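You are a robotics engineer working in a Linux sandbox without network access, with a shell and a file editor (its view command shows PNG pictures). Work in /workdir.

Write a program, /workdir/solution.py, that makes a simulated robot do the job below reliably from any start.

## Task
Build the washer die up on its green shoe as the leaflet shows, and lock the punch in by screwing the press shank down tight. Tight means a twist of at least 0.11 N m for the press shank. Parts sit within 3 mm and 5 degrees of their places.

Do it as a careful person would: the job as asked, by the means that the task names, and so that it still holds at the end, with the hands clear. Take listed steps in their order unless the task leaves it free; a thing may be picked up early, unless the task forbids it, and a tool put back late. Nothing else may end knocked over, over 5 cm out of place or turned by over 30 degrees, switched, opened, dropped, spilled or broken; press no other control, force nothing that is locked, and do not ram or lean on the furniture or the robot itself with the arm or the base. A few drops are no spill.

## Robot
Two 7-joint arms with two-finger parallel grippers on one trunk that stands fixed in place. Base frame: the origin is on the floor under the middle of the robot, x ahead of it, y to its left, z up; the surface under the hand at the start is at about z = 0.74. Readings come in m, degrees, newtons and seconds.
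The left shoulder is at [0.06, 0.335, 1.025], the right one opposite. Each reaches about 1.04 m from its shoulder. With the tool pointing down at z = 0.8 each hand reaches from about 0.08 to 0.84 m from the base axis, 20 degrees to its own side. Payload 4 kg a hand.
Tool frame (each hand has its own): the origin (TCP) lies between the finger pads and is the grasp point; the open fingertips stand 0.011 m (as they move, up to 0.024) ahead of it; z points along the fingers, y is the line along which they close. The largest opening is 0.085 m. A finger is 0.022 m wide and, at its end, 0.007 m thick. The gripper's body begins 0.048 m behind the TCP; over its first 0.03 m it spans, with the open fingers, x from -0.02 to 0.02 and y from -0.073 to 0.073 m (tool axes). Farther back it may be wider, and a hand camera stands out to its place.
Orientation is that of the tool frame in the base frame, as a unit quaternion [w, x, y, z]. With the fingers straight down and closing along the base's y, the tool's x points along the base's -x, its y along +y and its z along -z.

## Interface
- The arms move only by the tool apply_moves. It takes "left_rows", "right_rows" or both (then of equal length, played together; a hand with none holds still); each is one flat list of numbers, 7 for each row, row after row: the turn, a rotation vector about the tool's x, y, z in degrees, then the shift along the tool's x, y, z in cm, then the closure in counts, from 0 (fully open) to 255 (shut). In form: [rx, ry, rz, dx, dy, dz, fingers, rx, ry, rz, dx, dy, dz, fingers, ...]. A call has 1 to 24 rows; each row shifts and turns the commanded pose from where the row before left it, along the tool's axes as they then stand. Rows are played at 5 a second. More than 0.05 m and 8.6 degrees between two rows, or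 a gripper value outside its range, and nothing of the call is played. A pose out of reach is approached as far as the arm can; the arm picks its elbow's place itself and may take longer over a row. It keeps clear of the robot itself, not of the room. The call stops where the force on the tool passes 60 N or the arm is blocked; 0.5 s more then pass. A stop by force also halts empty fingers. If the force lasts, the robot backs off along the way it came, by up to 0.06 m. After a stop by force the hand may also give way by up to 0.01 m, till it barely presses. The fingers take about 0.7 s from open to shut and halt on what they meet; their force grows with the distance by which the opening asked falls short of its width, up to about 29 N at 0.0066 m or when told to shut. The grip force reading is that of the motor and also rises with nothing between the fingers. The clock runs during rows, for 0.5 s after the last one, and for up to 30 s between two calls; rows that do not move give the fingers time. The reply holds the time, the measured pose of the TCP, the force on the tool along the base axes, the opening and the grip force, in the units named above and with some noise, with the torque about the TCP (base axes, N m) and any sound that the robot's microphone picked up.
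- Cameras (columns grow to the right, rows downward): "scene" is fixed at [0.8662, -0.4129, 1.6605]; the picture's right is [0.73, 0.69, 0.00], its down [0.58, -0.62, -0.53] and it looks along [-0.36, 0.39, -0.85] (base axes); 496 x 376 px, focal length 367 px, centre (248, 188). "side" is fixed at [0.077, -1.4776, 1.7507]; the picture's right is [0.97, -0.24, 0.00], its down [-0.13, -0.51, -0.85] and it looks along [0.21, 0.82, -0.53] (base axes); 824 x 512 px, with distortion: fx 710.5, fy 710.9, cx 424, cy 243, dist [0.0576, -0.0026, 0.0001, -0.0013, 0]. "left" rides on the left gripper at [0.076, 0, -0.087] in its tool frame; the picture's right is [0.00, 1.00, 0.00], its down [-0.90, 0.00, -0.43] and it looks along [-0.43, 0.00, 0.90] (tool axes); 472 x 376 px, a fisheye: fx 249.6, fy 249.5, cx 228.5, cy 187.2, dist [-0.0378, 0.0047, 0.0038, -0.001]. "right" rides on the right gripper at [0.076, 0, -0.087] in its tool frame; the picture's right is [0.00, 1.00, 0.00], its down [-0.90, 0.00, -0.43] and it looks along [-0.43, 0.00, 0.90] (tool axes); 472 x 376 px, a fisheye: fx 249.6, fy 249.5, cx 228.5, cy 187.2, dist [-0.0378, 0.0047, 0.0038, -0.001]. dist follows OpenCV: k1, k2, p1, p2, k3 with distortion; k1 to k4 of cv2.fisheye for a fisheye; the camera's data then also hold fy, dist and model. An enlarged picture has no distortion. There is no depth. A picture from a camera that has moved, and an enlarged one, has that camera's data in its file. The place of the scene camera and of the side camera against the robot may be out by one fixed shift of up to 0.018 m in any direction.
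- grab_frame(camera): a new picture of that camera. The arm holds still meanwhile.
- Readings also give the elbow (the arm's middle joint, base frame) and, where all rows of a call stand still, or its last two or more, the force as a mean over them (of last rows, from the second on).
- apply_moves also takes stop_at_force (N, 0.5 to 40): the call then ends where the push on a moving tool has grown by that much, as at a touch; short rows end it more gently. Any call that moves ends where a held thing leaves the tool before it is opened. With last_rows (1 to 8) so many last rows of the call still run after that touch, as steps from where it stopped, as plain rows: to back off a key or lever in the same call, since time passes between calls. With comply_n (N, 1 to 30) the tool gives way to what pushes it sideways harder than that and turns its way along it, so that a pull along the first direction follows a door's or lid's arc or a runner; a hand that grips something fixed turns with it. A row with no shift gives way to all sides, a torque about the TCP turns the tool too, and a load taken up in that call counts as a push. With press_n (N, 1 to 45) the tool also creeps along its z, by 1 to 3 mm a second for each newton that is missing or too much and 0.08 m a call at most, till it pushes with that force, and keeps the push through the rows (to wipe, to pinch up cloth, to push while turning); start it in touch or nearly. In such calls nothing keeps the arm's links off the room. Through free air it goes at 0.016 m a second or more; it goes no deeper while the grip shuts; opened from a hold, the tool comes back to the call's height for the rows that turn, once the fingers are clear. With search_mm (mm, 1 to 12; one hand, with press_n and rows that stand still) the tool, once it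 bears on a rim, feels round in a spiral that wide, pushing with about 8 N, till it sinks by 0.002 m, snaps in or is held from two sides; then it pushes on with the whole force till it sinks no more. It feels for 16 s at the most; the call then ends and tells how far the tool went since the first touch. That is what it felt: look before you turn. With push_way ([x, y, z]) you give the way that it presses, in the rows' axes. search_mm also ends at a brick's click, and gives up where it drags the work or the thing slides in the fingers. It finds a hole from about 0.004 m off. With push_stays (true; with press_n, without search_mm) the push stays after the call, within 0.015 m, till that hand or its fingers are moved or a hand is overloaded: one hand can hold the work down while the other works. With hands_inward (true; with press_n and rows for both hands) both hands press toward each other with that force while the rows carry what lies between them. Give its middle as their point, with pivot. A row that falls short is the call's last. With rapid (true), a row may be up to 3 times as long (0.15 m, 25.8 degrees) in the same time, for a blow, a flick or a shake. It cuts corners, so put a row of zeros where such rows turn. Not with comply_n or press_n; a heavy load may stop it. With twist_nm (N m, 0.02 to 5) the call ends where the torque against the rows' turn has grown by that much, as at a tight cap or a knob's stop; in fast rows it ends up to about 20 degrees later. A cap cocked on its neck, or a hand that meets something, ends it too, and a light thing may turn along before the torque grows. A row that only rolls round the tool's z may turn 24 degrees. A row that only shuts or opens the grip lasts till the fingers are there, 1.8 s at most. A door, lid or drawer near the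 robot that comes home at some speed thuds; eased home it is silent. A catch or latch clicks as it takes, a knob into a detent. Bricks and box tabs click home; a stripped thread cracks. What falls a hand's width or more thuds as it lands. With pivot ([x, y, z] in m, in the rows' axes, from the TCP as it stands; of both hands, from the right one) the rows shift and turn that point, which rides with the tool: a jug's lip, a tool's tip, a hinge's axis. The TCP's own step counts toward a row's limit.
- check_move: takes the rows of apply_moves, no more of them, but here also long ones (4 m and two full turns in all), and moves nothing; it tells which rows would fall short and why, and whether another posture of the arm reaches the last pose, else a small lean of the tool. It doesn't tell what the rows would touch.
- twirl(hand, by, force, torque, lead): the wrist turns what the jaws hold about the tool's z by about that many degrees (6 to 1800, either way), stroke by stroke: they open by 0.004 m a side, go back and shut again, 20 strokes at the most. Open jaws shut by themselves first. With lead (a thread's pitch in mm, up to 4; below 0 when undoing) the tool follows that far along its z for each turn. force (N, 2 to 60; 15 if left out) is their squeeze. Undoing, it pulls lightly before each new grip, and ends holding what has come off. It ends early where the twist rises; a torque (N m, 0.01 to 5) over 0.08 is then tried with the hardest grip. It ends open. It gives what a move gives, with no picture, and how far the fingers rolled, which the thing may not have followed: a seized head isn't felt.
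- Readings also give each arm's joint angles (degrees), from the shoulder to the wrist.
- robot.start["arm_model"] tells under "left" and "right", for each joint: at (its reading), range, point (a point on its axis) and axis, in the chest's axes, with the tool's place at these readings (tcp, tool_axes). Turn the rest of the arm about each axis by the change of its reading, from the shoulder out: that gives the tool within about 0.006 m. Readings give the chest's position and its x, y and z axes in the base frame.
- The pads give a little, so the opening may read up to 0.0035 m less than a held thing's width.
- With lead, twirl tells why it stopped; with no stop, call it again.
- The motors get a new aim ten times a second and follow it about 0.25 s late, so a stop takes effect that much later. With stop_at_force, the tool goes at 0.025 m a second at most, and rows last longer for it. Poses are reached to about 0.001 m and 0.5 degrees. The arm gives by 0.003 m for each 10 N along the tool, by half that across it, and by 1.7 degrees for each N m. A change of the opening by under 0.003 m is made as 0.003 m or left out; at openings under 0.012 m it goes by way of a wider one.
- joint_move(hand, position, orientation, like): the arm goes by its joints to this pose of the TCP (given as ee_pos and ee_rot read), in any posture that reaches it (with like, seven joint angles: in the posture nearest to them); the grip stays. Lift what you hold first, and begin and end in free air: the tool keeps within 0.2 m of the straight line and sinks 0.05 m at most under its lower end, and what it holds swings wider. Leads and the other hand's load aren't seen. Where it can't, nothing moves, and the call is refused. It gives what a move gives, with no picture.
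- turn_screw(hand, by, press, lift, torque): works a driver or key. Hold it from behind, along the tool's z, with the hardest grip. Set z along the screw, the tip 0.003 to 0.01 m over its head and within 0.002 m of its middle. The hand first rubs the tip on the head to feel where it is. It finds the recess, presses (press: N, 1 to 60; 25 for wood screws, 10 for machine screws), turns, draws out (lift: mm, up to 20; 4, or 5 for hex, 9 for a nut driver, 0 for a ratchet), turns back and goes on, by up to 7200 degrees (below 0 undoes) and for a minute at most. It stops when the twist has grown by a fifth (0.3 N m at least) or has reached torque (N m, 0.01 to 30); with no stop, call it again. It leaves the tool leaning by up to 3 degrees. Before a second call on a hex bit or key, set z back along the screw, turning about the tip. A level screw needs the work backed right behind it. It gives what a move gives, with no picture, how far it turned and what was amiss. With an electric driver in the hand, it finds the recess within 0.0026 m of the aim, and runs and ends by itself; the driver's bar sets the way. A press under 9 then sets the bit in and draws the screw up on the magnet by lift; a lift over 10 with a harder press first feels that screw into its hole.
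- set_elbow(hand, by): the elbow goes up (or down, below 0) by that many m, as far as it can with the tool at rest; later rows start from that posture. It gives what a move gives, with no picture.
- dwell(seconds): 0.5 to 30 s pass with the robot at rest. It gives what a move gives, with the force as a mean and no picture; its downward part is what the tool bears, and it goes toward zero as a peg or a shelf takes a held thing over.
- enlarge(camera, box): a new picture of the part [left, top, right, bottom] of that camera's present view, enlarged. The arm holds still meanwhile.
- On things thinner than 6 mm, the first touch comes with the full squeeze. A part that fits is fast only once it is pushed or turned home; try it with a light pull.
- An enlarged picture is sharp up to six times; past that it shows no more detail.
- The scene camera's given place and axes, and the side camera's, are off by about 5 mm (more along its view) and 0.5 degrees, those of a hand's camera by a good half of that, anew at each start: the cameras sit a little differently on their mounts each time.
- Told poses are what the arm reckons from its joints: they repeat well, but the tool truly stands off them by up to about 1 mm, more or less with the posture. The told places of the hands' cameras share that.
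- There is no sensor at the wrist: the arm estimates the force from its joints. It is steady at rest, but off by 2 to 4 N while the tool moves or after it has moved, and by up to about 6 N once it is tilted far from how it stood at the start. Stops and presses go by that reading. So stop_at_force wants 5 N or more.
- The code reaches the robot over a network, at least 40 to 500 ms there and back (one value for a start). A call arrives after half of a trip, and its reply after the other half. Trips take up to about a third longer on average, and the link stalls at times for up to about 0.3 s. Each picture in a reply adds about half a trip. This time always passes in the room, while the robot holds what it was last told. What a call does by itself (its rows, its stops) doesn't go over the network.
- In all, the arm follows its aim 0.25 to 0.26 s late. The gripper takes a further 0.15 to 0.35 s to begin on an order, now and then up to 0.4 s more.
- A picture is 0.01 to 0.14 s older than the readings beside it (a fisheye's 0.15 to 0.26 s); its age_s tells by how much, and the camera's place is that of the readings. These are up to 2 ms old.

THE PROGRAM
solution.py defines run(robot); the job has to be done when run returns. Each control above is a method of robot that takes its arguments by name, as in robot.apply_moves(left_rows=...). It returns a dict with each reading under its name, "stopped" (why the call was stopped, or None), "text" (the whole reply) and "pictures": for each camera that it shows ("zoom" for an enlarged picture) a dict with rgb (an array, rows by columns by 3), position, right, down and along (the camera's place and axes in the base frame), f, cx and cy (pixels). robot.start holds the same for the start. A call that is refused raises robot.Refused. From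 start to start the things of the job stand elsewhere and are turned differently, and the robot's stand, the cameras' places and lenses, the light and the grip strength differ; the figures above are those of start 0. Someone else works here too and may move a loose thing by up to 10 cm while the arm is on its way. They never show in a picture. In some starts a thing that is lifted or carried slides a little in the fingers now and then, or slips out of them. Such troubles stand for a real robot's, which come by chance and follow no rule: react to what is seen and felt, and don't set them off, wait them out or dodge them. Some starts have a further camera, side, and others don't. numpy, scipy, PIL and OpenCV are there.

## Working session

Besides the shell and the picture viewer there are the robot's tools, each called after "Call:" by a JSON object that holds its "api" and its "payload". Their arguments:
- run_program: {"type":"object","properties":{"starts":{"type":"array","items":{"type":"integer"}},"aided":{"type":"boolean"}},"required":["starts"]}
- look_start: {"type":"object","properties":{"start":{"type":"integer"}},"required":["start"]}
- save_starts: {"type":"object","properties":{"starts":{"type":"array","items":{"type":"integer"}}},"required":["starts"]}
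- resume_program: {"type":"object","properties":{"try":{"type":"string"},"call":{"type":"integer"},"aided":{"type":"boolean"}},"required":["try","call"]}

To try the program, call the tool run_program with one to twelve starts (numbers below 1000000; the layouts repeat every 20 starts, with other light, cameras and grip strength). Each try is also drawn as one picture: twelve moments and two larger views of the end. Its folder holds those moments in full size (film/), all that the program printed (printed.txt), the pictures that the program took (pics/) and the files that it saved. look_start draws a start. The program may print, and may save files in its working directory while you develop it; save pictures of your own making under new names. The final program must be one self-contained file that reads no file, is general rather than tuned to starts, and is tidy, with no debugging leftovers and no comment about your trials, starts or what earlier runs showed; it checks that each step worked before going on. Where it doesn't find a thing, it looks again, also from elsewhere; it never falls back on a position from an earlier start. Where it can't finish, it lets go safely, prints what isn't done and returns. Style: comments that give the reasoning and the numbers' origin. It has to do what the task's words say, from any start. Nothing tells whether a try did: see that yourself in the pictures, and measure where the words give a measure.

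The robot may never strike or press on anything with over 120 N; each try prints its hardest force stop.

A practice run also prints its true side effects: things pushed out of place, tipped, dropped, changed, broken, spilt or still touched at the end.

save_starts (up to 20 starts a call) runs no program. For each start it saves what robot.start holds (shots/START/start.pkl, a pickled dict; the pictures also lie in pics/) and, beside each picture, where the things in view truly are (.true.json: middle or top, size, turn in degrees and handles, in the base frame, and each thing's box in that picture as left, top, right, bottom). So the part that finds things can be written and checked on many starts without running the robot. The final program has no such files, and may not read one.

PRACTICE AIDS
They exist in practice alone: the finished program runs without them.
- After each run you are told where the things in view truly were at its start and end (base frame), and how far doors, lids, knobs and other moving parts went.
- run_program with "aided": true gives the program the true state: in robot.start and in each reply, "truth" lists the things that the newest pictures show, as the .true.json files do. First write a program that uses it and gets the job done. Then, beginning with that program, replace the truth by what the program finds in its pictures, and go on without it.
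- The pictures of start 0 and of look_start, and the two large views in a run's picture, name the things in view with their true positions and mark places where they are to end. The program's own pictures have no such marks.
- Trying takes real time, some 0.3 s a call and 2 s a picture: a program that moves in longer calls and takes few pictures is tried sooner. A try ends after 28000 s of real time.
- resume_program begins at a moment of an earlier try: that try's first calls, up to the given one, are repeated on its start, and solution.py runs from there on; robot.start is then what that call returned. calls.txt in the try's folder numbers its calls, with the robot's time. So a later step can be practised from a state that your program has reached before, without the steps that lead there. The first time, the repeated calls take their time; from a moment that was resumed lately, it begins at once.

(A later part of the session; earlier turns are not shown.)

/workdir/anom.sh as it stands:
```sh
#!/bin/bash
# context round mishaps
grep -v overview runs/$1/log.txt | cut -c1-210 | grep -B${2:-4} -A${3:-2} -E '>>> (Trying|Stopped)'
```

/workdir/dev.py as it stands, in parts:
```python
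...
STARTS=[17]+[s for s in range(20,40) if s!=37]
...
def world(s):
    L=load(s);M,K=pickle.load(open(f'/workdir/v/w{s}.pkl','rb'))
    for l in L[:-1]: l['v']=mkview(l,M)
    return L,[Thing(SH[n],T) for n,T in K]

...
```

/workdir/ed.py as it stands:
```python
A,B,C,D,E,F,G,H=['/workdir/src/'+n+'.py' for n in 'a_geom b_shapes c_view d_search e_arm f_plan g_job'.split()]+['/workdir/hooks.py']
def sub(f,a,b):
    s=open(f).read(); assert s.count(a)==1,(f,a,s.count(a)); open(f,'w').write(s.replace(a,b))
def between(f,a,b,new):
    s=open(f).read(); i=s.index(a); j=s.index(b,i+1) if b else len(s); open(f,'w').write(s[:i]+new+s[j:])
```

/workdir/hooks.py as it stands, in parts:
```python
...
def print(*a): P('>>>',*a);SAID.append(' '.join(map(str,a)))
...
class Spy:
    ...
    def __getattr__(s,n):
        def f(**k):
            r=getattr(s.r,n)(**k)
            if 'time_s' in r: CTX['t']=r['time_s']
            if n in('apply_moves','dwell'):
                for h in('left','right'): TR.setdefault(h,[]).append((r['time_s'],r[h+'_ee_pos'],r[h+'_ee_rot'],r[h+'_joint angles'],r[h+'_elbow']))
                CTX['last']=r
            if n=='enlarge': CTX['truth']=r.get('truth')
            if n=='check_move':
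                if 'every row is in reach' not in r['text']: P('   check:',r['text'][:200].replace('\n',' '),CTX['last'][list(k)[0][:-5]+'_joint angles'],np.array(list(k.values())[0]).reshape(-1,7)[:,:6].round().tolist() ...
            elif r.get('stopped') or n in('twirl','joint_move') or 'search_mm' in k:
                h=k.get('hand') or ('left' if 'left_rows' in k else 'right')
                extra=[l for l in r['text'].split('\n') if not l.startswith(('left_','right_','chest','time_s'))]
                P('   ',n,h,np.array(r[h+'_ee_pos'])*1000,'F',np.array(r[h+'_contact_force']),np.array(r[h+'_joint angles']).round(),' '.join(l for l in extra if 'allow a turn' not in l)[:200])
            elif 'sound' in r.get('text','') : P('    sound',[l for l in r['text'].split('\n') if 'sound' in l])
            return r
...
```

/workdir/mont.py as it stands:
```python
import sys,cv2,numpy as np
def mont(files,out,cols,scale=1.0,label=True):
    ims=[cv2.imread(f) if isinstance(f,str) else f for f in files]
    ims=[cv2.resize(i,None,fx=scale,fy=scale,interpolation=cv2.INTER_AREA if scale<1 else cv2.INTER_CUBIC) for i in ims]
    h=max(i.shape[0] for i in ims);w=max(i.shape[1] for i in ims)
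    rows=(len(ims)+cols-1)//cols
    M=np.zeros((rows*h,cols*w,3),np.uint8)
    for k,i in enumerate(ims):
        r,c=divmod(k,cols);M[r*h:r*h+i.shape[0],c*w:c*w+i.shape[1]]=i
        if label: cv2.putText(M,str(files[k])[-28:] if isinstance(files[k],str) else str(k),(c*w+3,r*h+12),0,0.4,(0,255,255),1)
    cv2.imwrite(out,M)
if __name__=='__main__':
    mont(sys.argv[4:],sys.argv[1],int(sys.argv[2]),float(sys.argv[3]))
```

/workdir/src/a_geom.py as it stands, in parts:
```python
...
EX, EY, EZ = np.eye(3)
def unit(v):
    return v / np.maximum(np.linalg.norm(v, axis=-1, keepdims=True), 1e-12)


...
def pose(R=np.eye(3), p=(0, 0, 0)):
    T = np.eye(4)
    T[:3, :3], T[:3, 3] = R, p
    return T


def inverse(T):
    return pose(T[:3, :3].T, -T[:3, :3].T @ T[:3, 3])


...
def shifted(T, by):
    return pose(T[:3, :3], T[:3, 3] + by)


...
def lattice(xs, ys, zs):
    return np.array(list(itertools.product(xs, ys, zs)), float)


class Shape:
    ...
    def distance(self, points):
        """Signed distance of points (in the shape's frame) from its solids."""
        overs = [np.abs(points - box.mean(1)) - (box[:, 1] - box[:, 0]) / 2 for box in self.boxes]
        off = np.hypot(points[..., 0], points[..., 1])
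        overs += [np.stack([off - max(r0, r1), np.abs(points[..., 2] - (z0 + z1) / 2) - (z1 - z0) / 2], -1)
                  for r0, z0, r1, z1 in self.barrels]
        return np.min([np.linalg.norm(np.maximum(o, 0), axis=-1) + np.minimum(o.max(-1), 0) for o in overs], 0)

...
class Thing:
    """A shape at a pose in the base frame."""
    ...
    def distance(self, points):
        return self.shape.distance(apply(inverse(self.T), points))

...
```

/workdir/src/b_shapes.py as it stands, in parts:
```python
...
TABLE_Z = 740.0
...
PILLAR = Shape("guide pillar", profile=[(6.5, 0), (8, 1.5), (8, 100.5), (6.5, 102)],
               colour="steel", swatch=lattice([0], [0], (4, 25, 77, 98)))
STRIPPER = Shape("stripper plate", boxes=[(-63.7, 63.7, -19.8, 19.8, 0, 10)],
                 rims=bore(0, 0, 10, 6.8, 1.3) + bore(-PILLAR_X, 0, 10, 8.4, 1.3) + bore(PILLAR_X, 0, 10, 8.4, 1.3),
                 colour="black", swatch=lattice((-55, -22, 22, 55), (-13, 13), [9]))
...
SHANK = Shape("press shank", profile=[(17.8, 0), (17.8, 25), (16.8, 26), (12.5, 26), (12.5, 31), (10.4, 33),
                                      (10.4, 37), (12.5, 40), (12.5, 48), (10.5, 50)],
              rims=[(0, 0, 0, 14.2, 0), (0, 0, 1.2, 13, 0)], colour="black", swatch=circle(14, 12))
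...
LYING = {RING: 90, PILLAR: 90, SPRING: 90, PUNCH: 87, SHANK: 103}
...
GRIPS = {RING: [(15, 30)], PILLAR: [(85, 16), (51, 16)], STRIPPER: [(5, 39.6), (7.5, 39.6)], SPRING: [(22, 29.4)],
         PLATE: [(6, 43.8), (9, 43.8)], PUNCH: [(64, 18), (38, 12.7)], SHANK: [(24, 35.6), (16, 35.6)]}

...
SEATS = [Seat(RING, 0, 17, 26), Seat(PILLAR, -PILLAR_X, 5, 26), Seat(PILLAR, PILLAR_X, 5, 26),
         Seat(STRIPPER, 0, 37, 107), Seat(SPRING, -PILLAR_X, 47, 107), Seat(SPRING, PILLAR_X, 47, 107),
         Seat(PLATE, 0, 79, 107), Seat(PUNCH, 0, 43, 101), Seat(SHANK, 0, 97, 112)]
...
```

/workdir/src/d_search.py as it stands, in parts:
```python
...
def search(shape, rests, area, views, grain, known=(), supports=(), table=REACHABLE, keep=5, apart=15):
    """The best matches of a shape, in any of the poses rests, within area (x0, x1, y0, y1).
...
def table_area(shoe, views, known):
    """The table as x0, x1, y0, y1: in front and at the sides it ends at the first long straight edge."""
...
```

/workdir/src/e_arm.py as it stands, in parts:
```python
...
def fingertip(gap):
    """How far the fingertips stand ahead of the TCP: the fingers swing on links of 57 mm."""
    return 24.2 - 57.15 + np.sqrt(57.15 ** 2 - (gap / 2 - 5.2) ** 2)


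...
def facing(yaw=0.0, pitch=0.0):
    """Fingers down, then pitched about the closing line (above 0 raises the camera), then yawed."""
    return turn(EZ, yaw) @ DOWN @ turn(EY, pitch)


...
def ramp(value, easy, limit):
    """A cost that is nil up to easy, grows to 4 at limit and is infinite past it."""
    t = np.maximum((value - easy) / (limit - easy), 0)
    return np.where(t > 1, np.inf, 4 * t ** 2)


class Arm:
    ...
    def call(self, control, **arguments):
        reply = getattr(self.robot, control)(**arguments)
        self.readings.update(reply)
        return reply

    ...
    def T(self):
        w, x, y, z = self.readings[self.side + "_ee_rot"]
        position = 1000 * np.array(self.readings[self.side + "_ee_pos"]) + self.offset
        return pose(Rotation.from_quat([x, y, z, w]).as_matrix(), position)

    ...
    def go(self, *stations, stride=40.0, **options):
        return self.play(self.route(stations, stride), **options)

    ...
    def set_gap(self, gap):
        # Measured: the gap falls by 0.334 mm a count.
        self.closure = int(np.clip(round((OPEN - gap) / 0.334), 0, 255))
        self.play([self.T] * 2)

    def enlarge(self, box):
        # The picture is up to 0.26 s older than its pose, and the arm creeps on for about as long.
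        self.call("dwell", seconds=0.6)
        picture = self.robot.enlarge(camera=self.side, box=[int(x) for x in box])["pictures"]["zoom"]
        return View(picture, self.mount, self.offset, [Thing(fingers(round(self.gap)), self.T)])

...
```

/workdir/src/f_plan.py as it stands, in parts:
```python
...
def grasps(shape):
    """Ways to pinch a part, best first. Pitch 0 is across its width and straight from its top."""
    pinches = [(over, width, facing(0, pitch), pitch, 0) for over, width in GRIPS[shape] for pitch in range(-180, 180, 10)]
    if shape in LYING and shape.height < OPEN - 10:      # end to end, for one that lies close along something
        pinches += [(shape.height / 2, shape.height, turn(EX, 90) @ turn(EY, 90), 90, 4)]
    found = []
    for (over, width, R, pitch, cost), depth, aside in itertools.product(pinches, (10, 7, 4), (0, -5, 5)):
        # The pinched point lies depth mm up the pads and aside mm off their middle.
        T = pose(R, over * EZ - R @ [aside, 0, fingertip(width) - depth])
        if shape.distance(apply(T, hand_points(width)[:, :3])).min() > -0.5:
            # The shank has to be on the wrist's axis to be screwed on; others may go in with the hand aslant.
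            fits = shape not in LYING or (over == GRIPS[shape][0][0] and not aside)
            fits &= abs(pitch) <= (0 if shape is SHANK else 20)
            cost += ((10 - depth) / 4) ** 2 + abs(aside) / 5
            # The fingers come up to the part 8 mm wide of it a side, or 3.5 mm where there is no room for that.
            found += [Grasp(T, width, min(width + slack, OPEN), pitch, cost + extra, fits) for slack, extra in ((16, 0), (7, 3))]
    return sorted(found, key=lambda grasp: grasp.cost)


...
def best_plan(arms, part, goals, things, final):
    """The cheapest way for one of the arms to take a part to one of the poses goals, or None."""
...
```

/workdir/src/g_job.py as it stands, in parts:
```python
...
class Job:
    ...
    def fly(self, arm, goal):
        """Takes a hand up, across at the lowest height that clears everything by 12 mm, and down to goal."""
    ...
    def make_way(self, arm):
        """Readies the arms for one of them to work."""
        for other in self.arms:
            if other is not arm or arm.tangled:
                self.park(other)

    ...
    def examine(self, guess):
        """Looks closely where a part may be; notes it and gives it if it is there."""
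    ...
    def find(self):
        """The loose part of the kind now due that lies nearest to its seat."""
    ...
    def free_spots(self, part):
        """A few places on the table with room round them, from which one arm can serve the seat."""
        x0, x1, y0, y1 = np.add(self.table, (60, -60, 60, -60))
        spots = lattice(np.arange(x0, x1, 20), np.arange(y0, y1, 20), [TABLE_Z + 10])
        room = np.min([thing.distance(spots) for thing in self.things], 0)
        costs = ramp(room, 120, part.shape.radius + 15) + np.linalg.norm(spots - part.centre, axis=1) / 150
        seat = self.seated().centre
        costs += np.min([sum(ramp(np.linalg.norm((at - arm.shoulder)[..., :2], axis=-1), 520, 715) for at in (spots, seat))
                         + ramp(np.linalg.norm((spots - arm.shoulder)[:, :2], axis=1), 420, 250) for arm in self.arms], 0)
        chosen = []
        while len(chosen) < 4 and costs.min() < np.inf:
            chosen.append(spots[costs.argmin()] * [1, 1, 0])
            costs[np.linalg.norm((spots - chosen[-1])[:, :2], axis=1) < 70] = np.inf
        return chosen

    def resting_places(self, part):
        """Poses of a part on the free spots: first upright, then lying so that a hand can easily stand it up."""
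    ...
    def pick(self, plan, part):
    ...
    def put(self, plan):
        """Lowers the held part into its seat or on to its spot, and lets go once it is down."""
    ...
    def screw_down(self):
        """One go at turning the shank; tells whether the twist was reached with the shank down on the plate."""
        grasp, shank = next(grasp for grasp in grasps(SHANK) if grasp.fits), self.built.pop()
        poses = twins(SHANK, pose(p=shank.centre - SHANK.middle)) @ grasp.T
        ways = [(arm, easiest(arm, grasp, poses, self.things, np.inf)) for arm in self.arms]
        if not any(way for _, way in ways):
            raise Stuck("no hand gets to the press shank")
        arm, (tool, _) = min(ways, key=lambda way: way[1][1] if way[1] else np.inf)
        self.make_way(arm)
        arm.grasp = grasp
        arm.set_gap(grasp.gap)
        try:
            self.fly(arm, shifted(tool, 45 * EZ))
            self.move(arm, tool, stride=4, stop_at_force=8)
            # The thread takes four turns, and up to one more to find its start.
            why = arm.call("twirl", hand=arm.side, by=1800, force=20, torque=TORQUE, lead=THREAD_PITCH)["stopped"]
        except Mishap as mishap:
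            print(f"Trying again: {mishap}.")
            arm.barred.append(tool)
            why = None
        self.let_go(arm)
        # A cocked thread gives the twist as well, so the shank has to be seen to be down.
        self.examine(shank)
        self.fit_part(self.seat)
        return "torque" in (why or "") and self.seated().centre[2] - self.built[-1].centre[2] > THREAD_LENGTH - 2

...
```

Call:
{"api": "run_program", "payload": {"starts": [12,13,14,15,16,17,18,19], "aided": true}}

```text
start 12: the program ran to its end; ended at 983 s after 475 calls; force stops 0; side effects: none; picture: runs/021_start12/film.png
truly, at the start (base frame, m): guide pillar middle [0.61, 0.269, 0.801], turned -97.0 degrees; die spring middle [0.334, 0.033, 0.756], turned -175.0 degrees; guide pillar middle [0.6, 0.182, 0.801], turned -97.0 degrees; die spring middle [0.308, 0.081, 0.756], turned -166.0 degrees; die ring middle [0.571, 0.054, 0.75], turned 54.0 degrees; stripper plate middle [0.347, -0.234, 0.768], turned -68.0 degrees; punch plate middle [0.414, -0.207, 0.774], turned -68.0 degrees; piercing punch middle [0.525, -0.049, 0.774], turned -168.0 degrees; press shank middle [0.593, -0.191, 0.758], turned -84.0 degrees; pillar holder middle [0.54, 0.233, 0.76], turned -97.0 degrees; plate holder middle [0.414, -0.207, 0.762], turned -68.0 degrees; washer die leaflet middle [0.827, 0.288, 0.873], turned -92.0 degrees
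truly, at the end (base frame, m): guide pillar middle [0.475, 0.096, 0.796], turned -61.0 degrees; die spring middle [0.475, 0.097, 0.803], turned 133.0 degrees; guide pillar middle [0.475, 0.004, 0.796], turned 167.0 degrees; die spring middle [0.476, 0.005, 0.803], turned -179.0 degrees; die ring middle [0.475, 0.05, 0.767], turned 32.0 degrees; stripper plate middle [0.475, 0.05, 0.782], turned -89.0 degrees; punch plate middle [0.475, 0.05, 0.83], turned -89.0 degrees; piercing punch middle [0.475, 0.05, 0.818], turned 157.0 degrees; press shank middle [0.475, 0.05, 0.856], turned 12.0 degrees; pillar holder middle [0.54, 0.233, 0.76], turned -97.0 degrees; plate holder middle [0.414, -0.207, 0.762], turned -68.0 degrees
the part slipped out of the fingers. | The washer die is built up and its press shank is tight. | END t=983 cpu=151

start 13: the program ran to its end; ended at 1223 s after 526 calls; force stops 0; side effects: none; picture: runs/021_start13/film.png
truly, at the start (base frame, m): guide pillar middle [0.407, 0.23, 0.801], turned -79.0 degrees; die spring middle [0.589, 0.087, 0.756], turned 70.0 degrees; guide pillar middle [0.424, 0.143, 0.801], turned -79.0 degrees; die spring middle [0.262, 0.044, 0.756], turned -86.0 degrees; die ring middle [0.559, 0.167, 0.75], turned -124.0 degrees; stripper plate middle [0.327, -0.306, 0.768], turned -90.0 degrees; punch plate middle [0.399, -0.306, 0.774], turned -90.0 degrees; piercing punch middle [0.539, -0.194, 0.774], turned -179.0 degrees; press shank middle [0.523, -0.271, 0.758], turned 92.0 degrees; pillar holder middle [0.351, 0.174, 0.76], turned -79.0 degrees; plate holder middle [0.399, -0.306, 0.762], turned -90.0 degrees; washer die leaflet middle [0.756, 0.123, 0.873], turned -89.0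 degrees
truly, at the end (base frame, m): guide pillar middle [0.425, -0.003, 0.796], turned 157.0 degrees; die spring middle [0.426, -0.003, 0.803], turned -75.0 degrees; guide pillar middle [0.425, -0.096, 0.796], turned -76.0 degrees; die spring middle [0.426, -0.095, 0.803], turned -3.0 degrees; die ring middle [0.425, -0.05, 0.767], turned 111.0 degrees; stripper plate middle [0.425, -0.05, 0.782], turned -90.0 degrees; punch plate middle [0.426, -0.049, 0.83], turned -91.0 degrees; piercing punch middle [0.425, -0.049, 0.818], turned -66.0 degrees; press shank middle [0.426, -0.049, 0.856], turned -55.0 degrees; plate holder middle [0.399, -0.306, 0.762], turned -90.0 degrees; pillar holder middle [0.351, 0.174, 0.76], turned -79.0 degrees
the fingers shut to 0 mm on a part 29 mm wide. | the part slipped out of the fingers. | The washer die is built up and its press shank is tight. | END t=1223 cpu=167

start 14: the program ran to its end; ended at 929 s after 455 calls; force stops 0; side effects: none; picture: runs/021_start14/film.png
truly, at the start (base frame, m): guide pillar middle [0.416, 0.158, 0.801], turned -94.0 degrees; die spring middle [0.533, 0.223, 0.756], turned 75.0 degrees; guide pillar middle [0.409, 0.071, 0.801], turned -94.0 degrees; die spring middle [0.263, -0.135, 0.756], turned 11.0 degrees; die ring middle [0.478, 0.001, 0.755], turned -72.0 degrees; stripper plate middle [0.314, -0.357, 0.768], turned -90.0 degrees; punch plate middle [0.386, -0.357, 0.774], turned -90.0 degrees; piercing punch middle [0.52, -0.371, 0.774], turned 103.0 degrees; press shank middle [0.526, -0.49, 0.758], turned -32.0 degrees; plate holder middle [0.386, -0.357, 0.762], turned -90.0 degrees; pillar holder middle [0.346, 0.119, 0.76], turned -94.0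 degrees; washer die leaflet middle [0.799, 0.041, 0.873], turned -96.0 degrees
truly, at the end (base frame, m): guide pillar middle [0.425, -0.054, 0.796], turned -32.0 degrees; die spring middle [0.425, -0.054, 0.803], turned -15.0 degrees; guide pillar middle [0.424, -0.146, 0.796], turned -90.0 degrees; die spring middle [0.424, -0.146, 0.803], turned 135.0 degrees; die ring middle [0.425, -0.1, 0.767], turned -87.0 degrees; stripper plate middle [0.425, -0.1, 0.782], turned -90.0 degrees; punch plate middle [0.424, -0.1, 0.83], turned -91.0 degrees; piercing punch middle [0.424, -0.1, 0.818], turned 160.0 degrees; press shank middle [0.424, -0.1, 0.856], turned 114.0 degrees; plate holder middle [0.386, -0.357, 0.762], turned -90.0 degrees; red t-shirt middle [0.454, 0.776, 0.781], its own corners (two of the hem, then the upper outer ends) [[0.319, 0.82, 0.742], [0.455, 0.794, 0.741], [0.369, 0.7, 0.743], [0.385, 0.855, 0.741]], the middle of its top edge [0.594, 0.767, 0.749], 13% lying open
The washer die is built up and its press shank is tight. | END t=929 cpu=140

start 15: the program ran to its end; ended at 982 s after 516 calls; force stops 0; side effects: none; picture: runs/021_start15/film.png
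truly, at the start (base frame, m): guide pillar middle [0.556, 0.252, 0.801], turned -95.0 degrees; die spring middle [0.65, 0.243, 0.756], turned -34.0 degrees; guide pillar middle [0.548, 0.164, 0.801], turned -95.0 degrees; die spring middle [0.644, -0.086, 0.756], turned -153.0 degrees; die ring middle [0.6, 0.064, 0.75], turned -28.0 degrees; stripper plate middle [0.404, -0.226, 0.768], turned -112.0 degrees; punch plate middle [0.471, -0.253, 0.774], turned -112.0 degrees; piercing punch middle [0.75, -0.235, 0.774], turned -1.0 degrees; press shank middle [0.646, -0.401, 0.758], turned 154.0 degrees; plate holder middle [0.471, -0.253, 0.762], turned -112.0 degrees; pillar holder middle [0.486, 0.214, 0.76], turned -95.0 degrees
truly, at the end (base frame, m): guide pillar middle [0.525, -0.004, 0.796], turned -125.0 degrees; die spring middle [0.525, -0.004, 0.803], turned -72.0 degrees; guide pillar middle [0.525, -0.096, 0.796], turned -46.0 degrees; die spring middle [0.525, -0.096, 0.803], turned -146.0 degrees; die ring middle [0.525, -0.05, 0.767], turned -103.0 degrees; stripper plate middle [0.525, -0.05, 0.782], turned -90.0 degrees; punch plate middle [0.525, -0.05, 0.83], turned -90.0 degrees; piercing punch middle [0.525, -0.05, 0.818], turned -58.0 degrees; press shank middle [0.525, -0.05, 0.856], turned 102.0 degrees; plate holder middle [0.471, -0.253, 0.762], turned -112.0 degrees; pillar holder middle [0.486, 0.214, 0.76], turned -95.0 degrees
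the part slipped out of the fingers. | the part slipped out of the fingers. | the press shank is no longer where it was. | The washer die is built up and its press shank is tight. | END t=982 cpu=171

start 16: the program ran to its end; ended at 1091 s after 541 calls; force stops 0; side effects: none; picture: runs/021_start16/film.png
truly, at the start (base frame, m): guide pillar middle [0.694, 0.11, 0.801], turned -128.0 degrees; die spring middle [0.446, -0.108, 0.756], turned 170.0 degrees; guide pillar middle [0.64, 0.041, 0.801], turned -128.0 degrees; die spring middle [0.385, 0.005, 0.756], turned 125.0 degrees; die ring middle [0.623, 0.183, 0.764], turned 88.0 degrees; stripper plate middle [0.44, -0.224, 0.768], turned -128.0 degrees; punch plate middle [0.497, -0.268, 0.774], turned -128.0 degrees; piercing punch middle [0.646, -0.09, 0.774], turned 18.0 degrees; press shank middle [0.585, -0.207, 0.758], turned 174.0 degrees; pillar holder middle [0.615, 0.117, 0.76], turned -128.0 degrees; plate holder middle [0.497, -0.268, 0.762], turned -128.0 degrees; washer die leaflet middle [0.873, 0.12, 0.873], turned -83.0 degrees
truly, at the end (base frame, m): guide pillar middle [0.525, -0.004, 0.796], turned -135.0 degrees; die spring middle [0.525, -0.095, 0.803], turned 143.0 degrees; guide pillar middle [0.525, -0.096, 0.796], turned -147.0 degrees; die spring middle [0.526, -0.005, 0.803], turned -6.0 degrees; die ring middle [0.525, -0.05, 0.767], turned -61.0 degrees; stripper plate middle [0.525, -0.05, 0.782], turned -90.0 degrees; punch plate middle [0.525, -0.05, 0.83], turned -91.0 degrees; piercing punch middle [0.525, -0.05, 0.818], turned -159.0 degrees; press shank middle [0.525, -0.05, 0.856], turned -42.0 degrees; plate holder middle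 [0.497, -0.268, 0.762], turned -128.0 degrees
the part slipped out of the fingers. | The washer die is built up and its press shank is tight. | END t=1091 cpu=200

start 17: the program ran to its end; ended at 1656 s after 746 calls; force stops 0; side effects: die punch on the floor; picture: runs/021_start17/film.png
truly, at the start (base frame, m): guide pillar middle [0.656, 0.389, 0.801], turned -97.0 degrees; die spring middle [0.705, 0.117, 0.756], turned -137.0 degrees; guide pillar middle [0.646, 0.301, 0.801], turned -97.0 degrees; die spring middle [0.555, -0.021, 0.756], turned -93.0 degrees; die ring middle [0.515, 0.441, 0.756], turned -139.0 degrees; stripper plate middle [0.447, -0.159, 0.768], turned -80.0 degrees; punch plate middle [0.518, -0.146, 0.774], turned -80.0 degrees; piercing punch middle [0.797, -0.033, 0.774], turned -31.0 degrees; press shank middle [0.735, -0.157, 0.758], turned 8.0 degrees; pillar holder middle [0.585, 0.353, 0.76], turned -97.0 degrees; plate holder middle [0.518, -0.146, 0.762], turned -80.0 degrees
truly, at the end (base frame, m): guide pillar middle [0.575, 0.146, 0.796], turned -68.0 degrees; die spring middle [0.575, 0.146, 0.803], turned -43.0 degrees; guide pillar middle [0.575, 0.054, 0.796], turned -115.0 degrees; die spring middle [0.575, 0.055, 0.803], turned -61.0 degrees; die ring middle [0.575, 0.1, 0.767], turned 56.0 degrees; stripper plate middle [0.575, 0.1, 0.782], turned -90.0 degrees; punch plate middle [0.575, 0.1, 0.83], turned -90.0 degrees; piercing punch middle [0.209, 0.197, 0.008], turned -74.0 degrees; press shank middle [0.735, -0.157, 0.758], turned 8.0 degrees; pillar holder middle [0.585, 0.353, 0.76], turned -97.0 degrees
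the part slipped out of the fingers. | Stopped, as the piercing punch can't be found. Parts not fitted: piercing punch, press shank. The press shank is not known to be tight. | END t=1655 cpu=568

start 18: the program ran to its end; ended at 981 s after 462 calls; force stops 0; side effects: none; picture: runs/021_start18/film.png
truly, at the start (base frame, m): guide pillar middle [0.536, 0.224, 0.801], turned -120.0 degrees; die spring middle [0.559, 0.082, 0.756], turned -99.0 degrees; guide pillar middle [0.493, 0.147, 0.801], turned -120.0 degrees; die spring middle [0.504, 0.09, 0.756], turned 171.0 degrees; die ring middle [0.261, 0.078, 0.75], turned -142.0 degrees; stripper plate middle [0.311, -0.22, 0.768], turned -120.0 degrees; punch plate middle [0.373, -0.256, 0.774], turned -120.0 degrees; piercing punch middle [0.489, -0.129, 0.748], turned -130.0 degrees; press shank middle [0.569, -0.142, 0.758], turned -116.0 degrees; plate holder middle [0.373, -0.256, 0.762], turned -120.0 degrees; pillar holder middle [0.457, 0.218, 0.76], turned -120.0 degrees; washer die leaflet middle [0.759, 0.273, 0.873], turned -101.0 degrees
truly, at the end (base frame, m): guide pillar middle [0.425, 0.046, 0.796], turned -180.0 degrees; die spring middle [0.425, 0.045, 0.803], turned -125.0 degrees; guide pillar middle [0.425, -0.046, 0.796], turned -173.0 degrees; die spring middle [0.426, -0.046, 0.803], turned 88.0 degrees; die ring middle [0.425, 0.0, 0.767], turned -52.0 degrees; stripper plate middle [0.425, 0.0, 0.782], turned -89.0 degrees; punch plate middle [0.425, 0.0, 0.83], turned -89.0 degrees; piercing punch middle [0.425, 0.0, 0.818], turned 67.0 degrees; press shank middle [0.425, 0.0, 0.856], turned 59.0 degrees; plate holder middle [0.373, -0.256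, 0.762], turned -120.0 degrees; pillar holder middle [0.457, 0.218, 0.76], turned -120.0 degrees; washer die leaflet middle [0.759, 0.273, 0.873], turned -101.0 degrees
The washer die is built up and its press shank is tight. | END t=981 cpu=163

start 19: the program ran to its end; ended at 1041 s after 484 calls; force stops 0; side effects: none; picture: runs/021_start19/film.png
truly, at the start (base frame, m): guide pillar middle [0.6, 0.175, 0.801], turned -99.0 degrees; die spring middle [0.351, 0.005, 0.756], turned -25.0 degrees; guide pillar middle [0.586, 0.088, 0.801], turned -99.0 degrees; die spring middle [0.636, -0.066, 0.756], turned -46.0 degrees; die ring middle [0.681, 0.131, 0.75], turned 53.0 degrees; stripper plate middle [0.438, -0.337, 0.768], turned -83.0 degrees; punch plate middle [0.51, -0.328, 0.774], turned -83.0 degrees; piercing punch middle [0.549, -0.211, 0.774], turned 8.0 degrees; press shank middle [0.648, -0.375, 0.758], turned -148.0 degrees; plate holder middle [0.51, -0.328, 0.762], turned -83.0 degrees; pillar holder middle [0.528, 0.142, 0.76], turned -99.0 degrees
truly, at the end (base frame, m): guide pillar middle [0.525, -0.004, 0.796], turned -57.0 degrees; die spring middle [0.524, -0.004, 0.803], turned -103.0 degrees; guide pillar middle [0.525, -0.096, 0.796], turned -135.0 degrees; die spring middle [0.525, -0.095, 0.803], turned -149.0 degrees; die ring middle [0.525, -0.05, 0.767], turned 17.0 degrees; stripper plate middle [0.525, -0.05, 0.782], turned -89.0 degrees; punch plate middle [0.525, -0.05, 0.83], turned -90.0 degrees; piercing punch middle [0.525, -0.049, 0.818], turned -76.0 degrees; press shank middle [0.525, -0.05, 0.856], turned -61.0 degrees; plate holder middle [0.51, -0.328, 0.762], turned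 -83.0 degrees
The washer die is built up and its press shank is tight. | END t=1041 cpu=150
```

```bash
cd /workdir && ./anom.sh 021_start17 8 8; for s in 12 13 14 15 16 18 19; do echo == $s; grep -h "twirl\|SHORT\|check:\|search\|>>>" runs/021_start$s/log.txt | cut -c1-260; done
```

```text
[ 588.3]   inhand d [-0.1 -0.5  1.6] ang [ 0.  -0.3 -0.1] punch plate at [576.5 100.6 881.8] tilt 0.4 score 0.56 err [-0.5 -0.4  0.8] true tilt 0
[ 597.4]     apply_moves left [575.1 100.4 840.9] F [-1.7 -0.4 -2.9] [  1.  54. -47.  76.  40.  66.  38.] stopped in row 24 (left hand): the force on the tool changed by as much as was asked; the commanded pose
[ 597.4]   let go: foot [575.1  99.9 819.5] F [-1.7 -0.4 -2.9] joints [  1.  54. -47.  76.  40.  66.  38.]
[ 608.5]   close(2) punch plate at [575.4 100.  830.1] tilt 0.1 score 0.56 err [0.4 0.  0.1] true tilt 0 from [575. 100. 830.] 3s
[ 615.3] PLAN piercing punch right final=False pitch 30 w 18 cost 0.0 pick [790.  -33.2 815.7] lean 30 [654.  46.  60.] place [424.2 189.8 816.2] lean 30 [605.  61. 110.] 1s
[ 624.0]   hover d [-1.   0.8 -0. ] piercing punch at [795.7 -33.  774. ] tilt 0.4 score 0.56 err [-1.3  0.  -0. ] true tilt 0
[ 631.6]   picked gap 18.0 joints [ 25.  59.  -8.  54.  32.  44. -50.]
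[ 638.0]     apply_moves right [424. 190. 872.] F [-1.2  1.9 -1. ] [  69.   51.   -1.   68.   35.   62. -101.] heard: thud stopped in row 1 (right hand): the held thing left the tool; the commanded pose is now 
[ 638.0] >>> Trying again: the part slipped out of the fingers.
[ 650.8]     joint_move right [ 450.5 -469.5 1060.3] F [-0.8  1.3 -1.9] [  2.  16.  30.  87.  -8.  80. 163.] 
[ 660.4]   close(2) piercing punch at [394.2 152.4 755.1] tilt 101.4 score 0.20 err [185.2 -44.6 747.1] true tilt 87 from [431.  188.  774.5] 6s
[ 674.1]   close(4) piercing punch at [374.5 160.6 747.6] tilt 87.0 score 0.14 err [165.5 -36.4 739.6] true tilt 87 from [394.2 152.4 755.1] 12s
[ 674.1] SURVEY
[ 753.2]   close(2) piercing punch at [ 579.1 -117.9  799. ] tilt 104.0 score 0.14 err [ 370.1 -314.9  791. ] true tilt 87 from [588.5 -95.  789.9] 9s
[ 769.9]   close(2) piercing punch at [ 610.6 -172.5  761.9] tilt 90.8 score 0.11 err [ 401.6 -369.5  753.9] true tilt 87 from [ 587.5 -173.2  761. ] 8s
[ 786.7]   close(2) piercing punch at [ 612.9 -164.   766.1] tilt 90.5 score 0.16 err [ 403.9 -361.   758.1] true tilt 87 from [ 617.4 -167.3  759.7] 9s
[ 786.7] SURVEY
--
[1467.4]   close(4) piercing punch at [ 434.5 -134.5  760. ] tilt 86.5 score 0.23 err [ 225.5 -331.5  752. ] true tilt 87 from [ 434.6 -134.1  761.9] 14s
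[1491.8]   close(4) piercing punch at [ 434.9 -133.7  761. ] tilt 86.4 score 0.17 err [ 225.9 -330.7  753. ] true tilt 87 from [ 434.5 -134.5  760. ] 15s
[1526.9]   close(2) piercing punch at [ 608.6 -164.8  763.5] tilt 90.3 score 0.12 err [ 399.6 -361.8  755.5] true tilt 87 from [ 616.8 -168.7  760.4] 9s
[1547.0]   close(2) piercing punch at [ 871.6 -607.8  749.2] tilt 90.1 score 0.26 err [ 662.6 -804.8  741.2] true tilt 87 from [ 867.2 -607.1  748.1] 8s
[1572.4]   close(4) piercing punch at [ 871.5 -608.   749.2] tilt 90.0 score 0.25 err [ 662.5 -805.   741.2] true tilt 87 from [ 871.6 -607.8  749.2] 13s
[1595.0]   close(4) piercing punch at [ 871.6 -608.   749. ] tilt 90.0 score 0.21 err [ 662.6 -805.   741. ] true tilt 87 from [ 871.5 -608.   749.2] 14s
[1622.5]   close(2) piercing punch at [ 555.6 -454.4  745.6] tilt 89.8 score 0.22 err [ 346.6 -651.4  737.6] true tilt 87 from [ 603.8 -470.2  775.1] 9s
[1639.7]   close(4) piercing punch at [ 555.  -452.7  748.9] tilt 87.0 score 0.14 err [ 346.  -649.7  740.9] true tilt 87 from [ 555.6 -454.4  745.6] 12s
[1639.7] >>> Stopped, as the piercing punch can't be found. Parts not fitted: piercing punch, press shank. The press shank is not known to be tight.
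[1655.4] >>> END t=1655 cpu=568
== 12
[ 445.8] >>> Trying again: the part slipped out of the fingers.
[ 455.8]    check: right hand would fall short: row 3, 4 (row 3: the arm would meet the other arm; short by 0.037 m and 33.0 degrees; no clear posture reaches the last pose from here; it does with the tool turned by [5. [74.1, 48.6, 0.6, 73.9, 27.6, 87.8, 37.5
[ 455.8]    check: right hand would fall short: row 3, 4 (row 3: the arm would meet the other arm; short by 0.012 m and 24.0 degrees; no clear posture reaches the last pose from here; it does with the tool turned by [4. [74.1, 48.6, 0.6, 73.9, 27.6, 87.8, 37.5
[ 875.9]     twirl right [474.5  49.8 871. ] F [-0.2  0.3  3.3] [  65.   48.   44.   77.  -35.   68. -175.] fingers rolled: 960.0 strokes: 6
[ 965.1]     twirl right [475.5  50.1 867.1] F [-0.6  1.7  0.3] [ 44.  43.   3.  76.  -3.  60. -31.] fingers rolled: 473.0 strokes: 6 stopped: the twist at the wrist rose to the torque asked for
[ 975.1] >>> The washer die is built up and its press shank is tight.
[ 982.7] >>> END t=983 cpu=151
== 13
[ 563.9] >>> Trying again: the fingers shut to 0 mm on a part 29 mm wide.
[ 842.5] >>> Trying again: the part slipped out of the fingers.
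[1104.8]     twirl left [426.7 -48.9 872.7] F [-0.2 -2.3  1. ] [ 17.  52. -56.  82.  43.  69. 165.] fingers rolled: 820.0 strokes: 6
[1202.9]     twirl left [426.6 -48.9 867.9] F [-0.9 -0.8  0.4] [ 25.  45. -37.  84.  30.  62.  96.] fingers rolled: 612.0 strokes: 6 stopped: the twist at the wrist rose to the torque asked for
[1215.3] >>> The washer die is built up and its press shank is tight.
[1222.6] >>> END t=1223 cpu=167
== 14
[ 821.5]     twirl left [425.1 -98.9 870.7] F [ 0.5 -2.2 -0.8] [ 25.  55. -54.  74.  44.  72. 163.] fingers rolled: 820.0 strokes: 6
[ 911.6]     twirl left [424.6 -99.4 868.1] F [ 0.4 -2.6 -2.5] [ 41.  45. -16.  76.  13.  61.  22.] fingers rolled: 615.0 strokes: 6 stopped: the twist at the wrist rose to the torque asked for
[ 922.4] >>> The washer die is built up and its press shank is tight.
[ 929.1] >>> END t=929 cpu=140
== 15
[ 320.8] >>> Trying again: the part slipped out of the fingers.
[ 520.0] >>> Trying again: the part slipped out of the fingers.
[ 714.8] >>> Trying again: the press shank is no longer where it was.
[ 895.9]     twirl right [525.1 -49.3 871.3] F [ 0.4 -0.1  0.5] [  52.   44.   38.   82.  -29.   63. -169.] fingers rolled: 970.0 strokes: 6
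[ 966.7]     twirl right [524.3 -49.5 866.8] F [-0.9  0.6 -1.1] [ 35.  41.   6.  80.  -4.  59. -34.] fingers rolled: 473.0 strokes: 5 stopped: the twist at the wrist rose to the torque asked for
[ 974.9] >>> The washer die is built up and its press shank is tight.
[ 982.1] >>> END t=982 cpu=171
== 16
[ 584.1] >>> Trying again: the part slipped out of the fingers.
[ 996.1]     twirl right [524.6 -49.9 868.4] F [-0.2  0.3 -0.7] [  53.   45.   40.   82.  -30.   64. -172.] fingers rolled: 950.0 strokes: 6
[1072.3]     twirl right [525.2 -49.8 868. ] F [ 0.3 -0.2 -0.8] [ 38.  41.  13.  81. -10.  59. -56.] fingers rolled: 480.0 strokes: 5 stopped: the twist at the wrist rose to the torque asked for
[1082.3] >>> The washer die is built up and its press shank is tight.
[1091.0] >>> END t=1091 cpu=200
== 18
[ 880.0]     twirl right [424.6   0.  871. ] F [-1.2 -2.7 -0.7] [  70.   41.   47.   94.  -34.   60. -173.] fingers rolled: 1000.0 strokes: 6
[ 963.3]     twirl left [424.6  -0.1 865.6] F [-1.1 -1.1  1.5] [37. 36. -8. 92.  6. 52. 35.] fingers rolled: 445.0 strokes: 5 stopped: the twist at the wrist rose to the torque asked for
[ 974.1] >>> The washer die is built up and its press shank is tight.
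[ 980.9] >>> END t=981 cpu=163
== 19
[ 948.5]     twirl right [525.6 -49.6 872. ] F [ 0.4 -0.2 -0.2] [  56.   46.   45.   83.  -33.   65. -174.] fingers rolled: 1000.0 strokes: 6
[1023.3]     twirl right [525.6 -49.6 869.2] F [ 1.5 -0.2 -1.2] [ 39.  41.  14.  81. -10.  59. -45.] fingers rolled: 424.0 strokes: 5 stopped: the twist at the wrist rose to the torque asked for
[1033.1] >>> The washer die is built up and its press shank is tight.
[1040.7] >>> END t=1041 cpu=150
```

View /workdir/runs/021_start17/film.png

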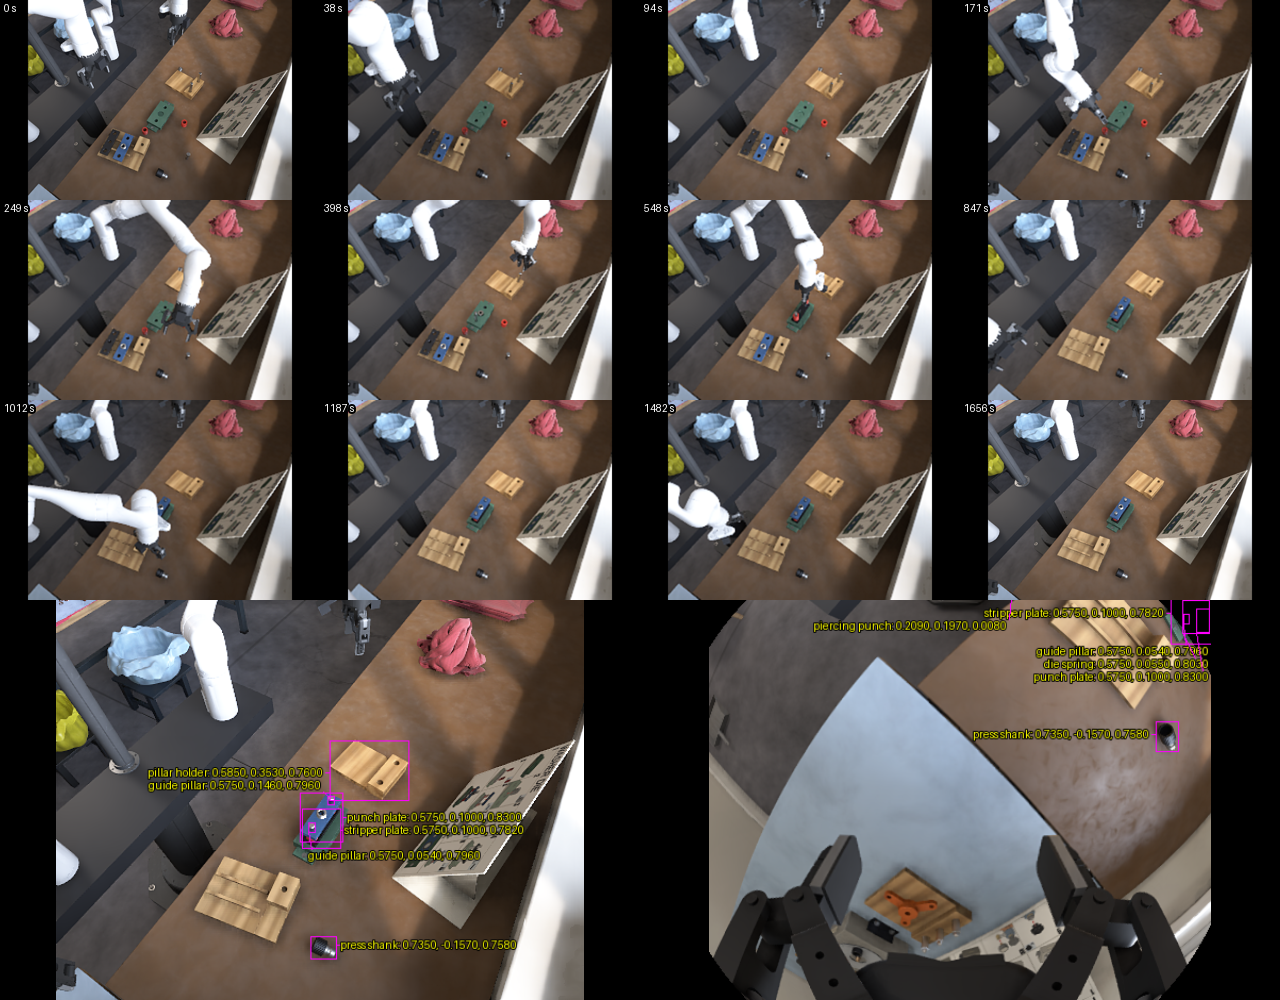

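```bash
cd /workdir && python3 - <<'EOF'
import glob,re
for f in sorted(glob.glob('runs/0[12][0189]_start*/log.txt')):
    if f.split('/')[1][:3] not in('018','019','020','021'): continue
    L=open(f).read().split('\n')
    for i,l in enumerate(L):
        if 'slipped' in l and 'Trying' in l:
            pl=[x for x in L[:i] if 'PLAN' in x][-1]
            mv=[x for x in L[:i] if 'apply_moves' in x][-1]
            nx=[x for x in L[i:] if 'close(' in x][:1]
            m=re.search(r'at \[(.*?)\].*err \[(.*?)\] true tilt (\d+)',nx[0]) if nx else None
            tr=[round(float(a)-float(b)) for a,b in zip(m.group(1).split(),m.group(2).split())]+[m.group(3)] if m else None
            print(f.split('/')[1],re.search(r'PLAN (.*?) (left|right)',pl).group(1),'tcp',re.search(r'(left|right) (\[.*?\])',mv).group(2),'landed',tr)
EOF
grep -h "calib" runs/021_start17/log.txt; python3 - <<'EOF'
import os;os.chdir('/workdir')
from dev import *
for s in STARTS:
    L,K=world(s);V=[l['v'] for l in L if l['tag']=='survey'];A=table_area(K[0],V,K)
    print(s,K[0].T[:2,3].round(),np.round(A),end=' | ')
EOF
```

```text
019_start1 guide pillar tcp [588.8 119.2 919.2] landed [633, 151, 754, '83']
019_start3 stripper plate tcp [ 306.6 -251.2  808.6] landed [306, -251, 768, '0']
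019_start3 piercing punch tcp [ 520.2 -117.9  917. ] landed [582, -63, 748, '87']
019_start3 piercing punch tcp [576.7 -34.4 862.7] landed [579, -41, 748, '87']
020_start1 die ring tcp [589.9 232.8 853. ] landed [591, 272, 764, '0']
020_start1 guide pillar tcp [595.5 129.4 916.8] landed [630, 217, 762, '90']
020_start7 die spring tcp [442.4 124.7 892.5] landed [450, 169, 770, '0']
020_start9 guide pillar tcp [525.9 228.  888.7] landed [525, 227, 801, '0']
021_start12 die spring tcp [334.8  34.1 815.7] landed [352, 65, 755, '90']
021_start13 press shank tcp [ 531.1 -268.   801.5] landed [522, -272, 757, '103']
021_start15 guide pillar tcp [549.8 164.5 889.5] landed [549, 164, 801, '0']
021_start15 die spring tcp [650.2 244.  814.9] landed [638, 238, 756, '0']
021_start16 piercing punch tcp [589.6 -70.3 925.6] landed [632, -42, 748, '87']
021_start17 piercing punch tcp [424. 190. 872.] landed [209, 197, 8, '87']
[  87.7] calib(5) [574.4  99.5 740.8] yaw 90.13 score 0.70 mount [1.2 3.  1.5] [ 0.  -0.1 -0. ]
[ 129.5] calib(5) [575.5 100.6 739.1] yaw 89.96 score 0.68 mount [-0.4 -0.1 -3.3] [-0.1  0.1 -0. ]
17 [575. 100.] [ 371.  900. -452.  650.] | 20 [526. -50.] [ 322.  900. -604.  650.] | 21 [576.  51.] [ 372.  900. -501.  650.] | 22 [ 575. -100.] [ 371.  900. -652.  650.] | 23 [425. -50.] [ 221.  900. -602.  650.] | 24 [524.   1.] [ 320.  900. -551.  650.] | 25 [426.  -0.] [ 222.  900. -552.  650.] | 26 [575.  50.] [ 371.  900. -502.  650.] | 27 [424.  -1.] [ 220.  900. -553.  650.] | 28 [475.  51.] [ 271.  900. -503.  650.] | 29 [475.  -0.] [ 269.  900. -552.  650.] | 30 [475.  -0.] [ 269.  900. -552.  650.] | 31 [426.  51.] [ 222.  900. -503.  650.] | 32 [474.  50.] [ 270.  900. -502.  650.] | 33 [423. -51.] [ 219.  900. -601.  650.] | 34 [ 426. -100.] [ 220.  900. -654.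  650.] | 35 [525. -51.] [ 321.  900. -605.  650.] | 36 [525. -50.] [ 319.  900. -602.  650.] | 38 [426.  -1.] [ 220.  900. -553.  650.] | 39 [526. -50.] [ 322.  900. -604.  650.] | 
```

```bash
cd /workdir && python3 - <<'EOF'
from ed import *
sub(G,'''        x0, x1, y0, y1 = np.add(self.table, (60, -60, 60, -60))
        spots = lattice(np.arange(x0, x1, 20), np.arange(y0, y1, 20), [TABLE_Z + 10])
        room = np.min([thing.distance(spots) for thing in self.things], 0)
        costs = ramp(room, 120, part.shape.radius + 15) + np.linalg.norm(spots - part.centre, axis=1) / 150
''','''        x0, x1, y0, y1 = self.table
        spots = lattice(np.arange(x0, x1, 20), np.arange(y0, y1, 20), [TABLE_Z + 10])
        room = np.min([thing.distance(spots) for thing in self.things], 0)
        costs = ramp(room, 120, part.shape.radius + 15) + np.linalg.norm(spots - part.centre, axis=1) / 150
        # A part that slips may roll 100 mm and more, so the spots keep away from the table's edges.
        costs += 2 * ramp(np.minimum(spots[:, :2] - (x0, y0), (x1, y1) - spots[:, :2]).min(1), 220, 60)
''')
sub(F,'''            # The shank has to be on the wrist's axis to be screwed on; others may go in with the hand aslant.
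            fits = shape not in LYING or (over == GRIPS[shape][0][0] and not aside)
            fits &= abs(pitch) <= (0 if shape is SHANK else 20)
''','''            first_over, first_width = GRIPS[shape][0]
            fits = width == first_width and abs(pitch) <= 30 and (shape not in LYING or (over, aside) == (first_over, 0))
''')
sub(B,"PLATE: [(6, 43.8), (9, 43.8)],","PLATE: [(6, 43.8), (9, 43.8), (17.5, 24)],")
sub(G,"next(grasp for grasp in grasps(SHANK) if grasp.fits)","next(grasp for grasp in grasps(SHANK) if grasp.fits and not grasp.pitch)")
EOF
cat build.py; cat > exp1.py <<'EOF'
def run(robot):
    job=Job(Spy(robot))
    def tr(name,arm):
        r=arm.call('dwell',seconds=.5); arm.enlarge([114,10,344,240])
        return [(t['centre'],t['yaw'],t['tilt']) for t in CTX['truth'] if t['name']==name]
    for shape,k in ((STRIPPER,0),(PILLAR,1)):
        job.seat=[s for s in SEATS if s.shape is shape][0]
        part=job.find();job.loose.remove(part)
        plan=best_plan(job.arms,part,job.resting_places(part)[k],job.things,False);job.make_way(plan.arm)
        job.pick(plan,part);job.put(plan);arm=plan.arm
        part=job.examine(Thing(shape,plan.place@inverse(plan.grasp.T)));job.loose.remove(part)
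        job.make_way(arm);arm.set_gap(0)
        long=unit(part.T[:3,0 if shape is STRIPPER else 2]*[1,1,0]);side=np.cross(EZ,long)
        top=part.centre+[0,0,5 if shape is STRIPPER else 8]+(20*long if shape is STRIPPER else 0)
        yaw=np.degrees(np.arctan2(side[1],side[0]));yaw=(yaw+90)%180-90
        for n,way in ((6,10*side),(12,-10*side),(6,15*long),(12,-15*long)):
            T=pose(facing(yaw),top+fingertip(0)*EZ)
            job.fly(arm,shifted(T,15*EZ));a=tr(shape.name,arm)
            arm.go(shifted(T,-2*EZ),stride=1.5,stop_at_force=5)
            p0=arm.T[:3,3];arm.go(shifted(arm.T,way),stride=2,press_n=n);p1=arm.T[:3,3];F=arm.readings[arm.side+'_contact_force']
            arm.go(shifted(arm.T,15*EZ),stride=3);b=tr(shape.name,arm)
            _print(shape.name,n,way.round(),'hand',(p1-p0).round(1),F,a,b)
            d=min((np.subtract(y[0],x[0])*1000 for x in a for y in b if y[0][2]<.76 and x[0][2]<.76),key=np.linalg.norm);top=top+d*[1,1,0]
EOF
cat hooks.py exp1.py > h2.py && python3 build.py h2.py
```

```text
import sys,glob
parts=[open(f).read().rstrip('\n') for f in sorted(glob.glob('/workdir/src/[a-y]_*.py'))]
for extra in sys.argv[1:]: parts.append(open(extra).read().rstrip('\n'))
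open('/workdir/solution.py','w').write('\n\n\n'.join(parts)+'\n')
```

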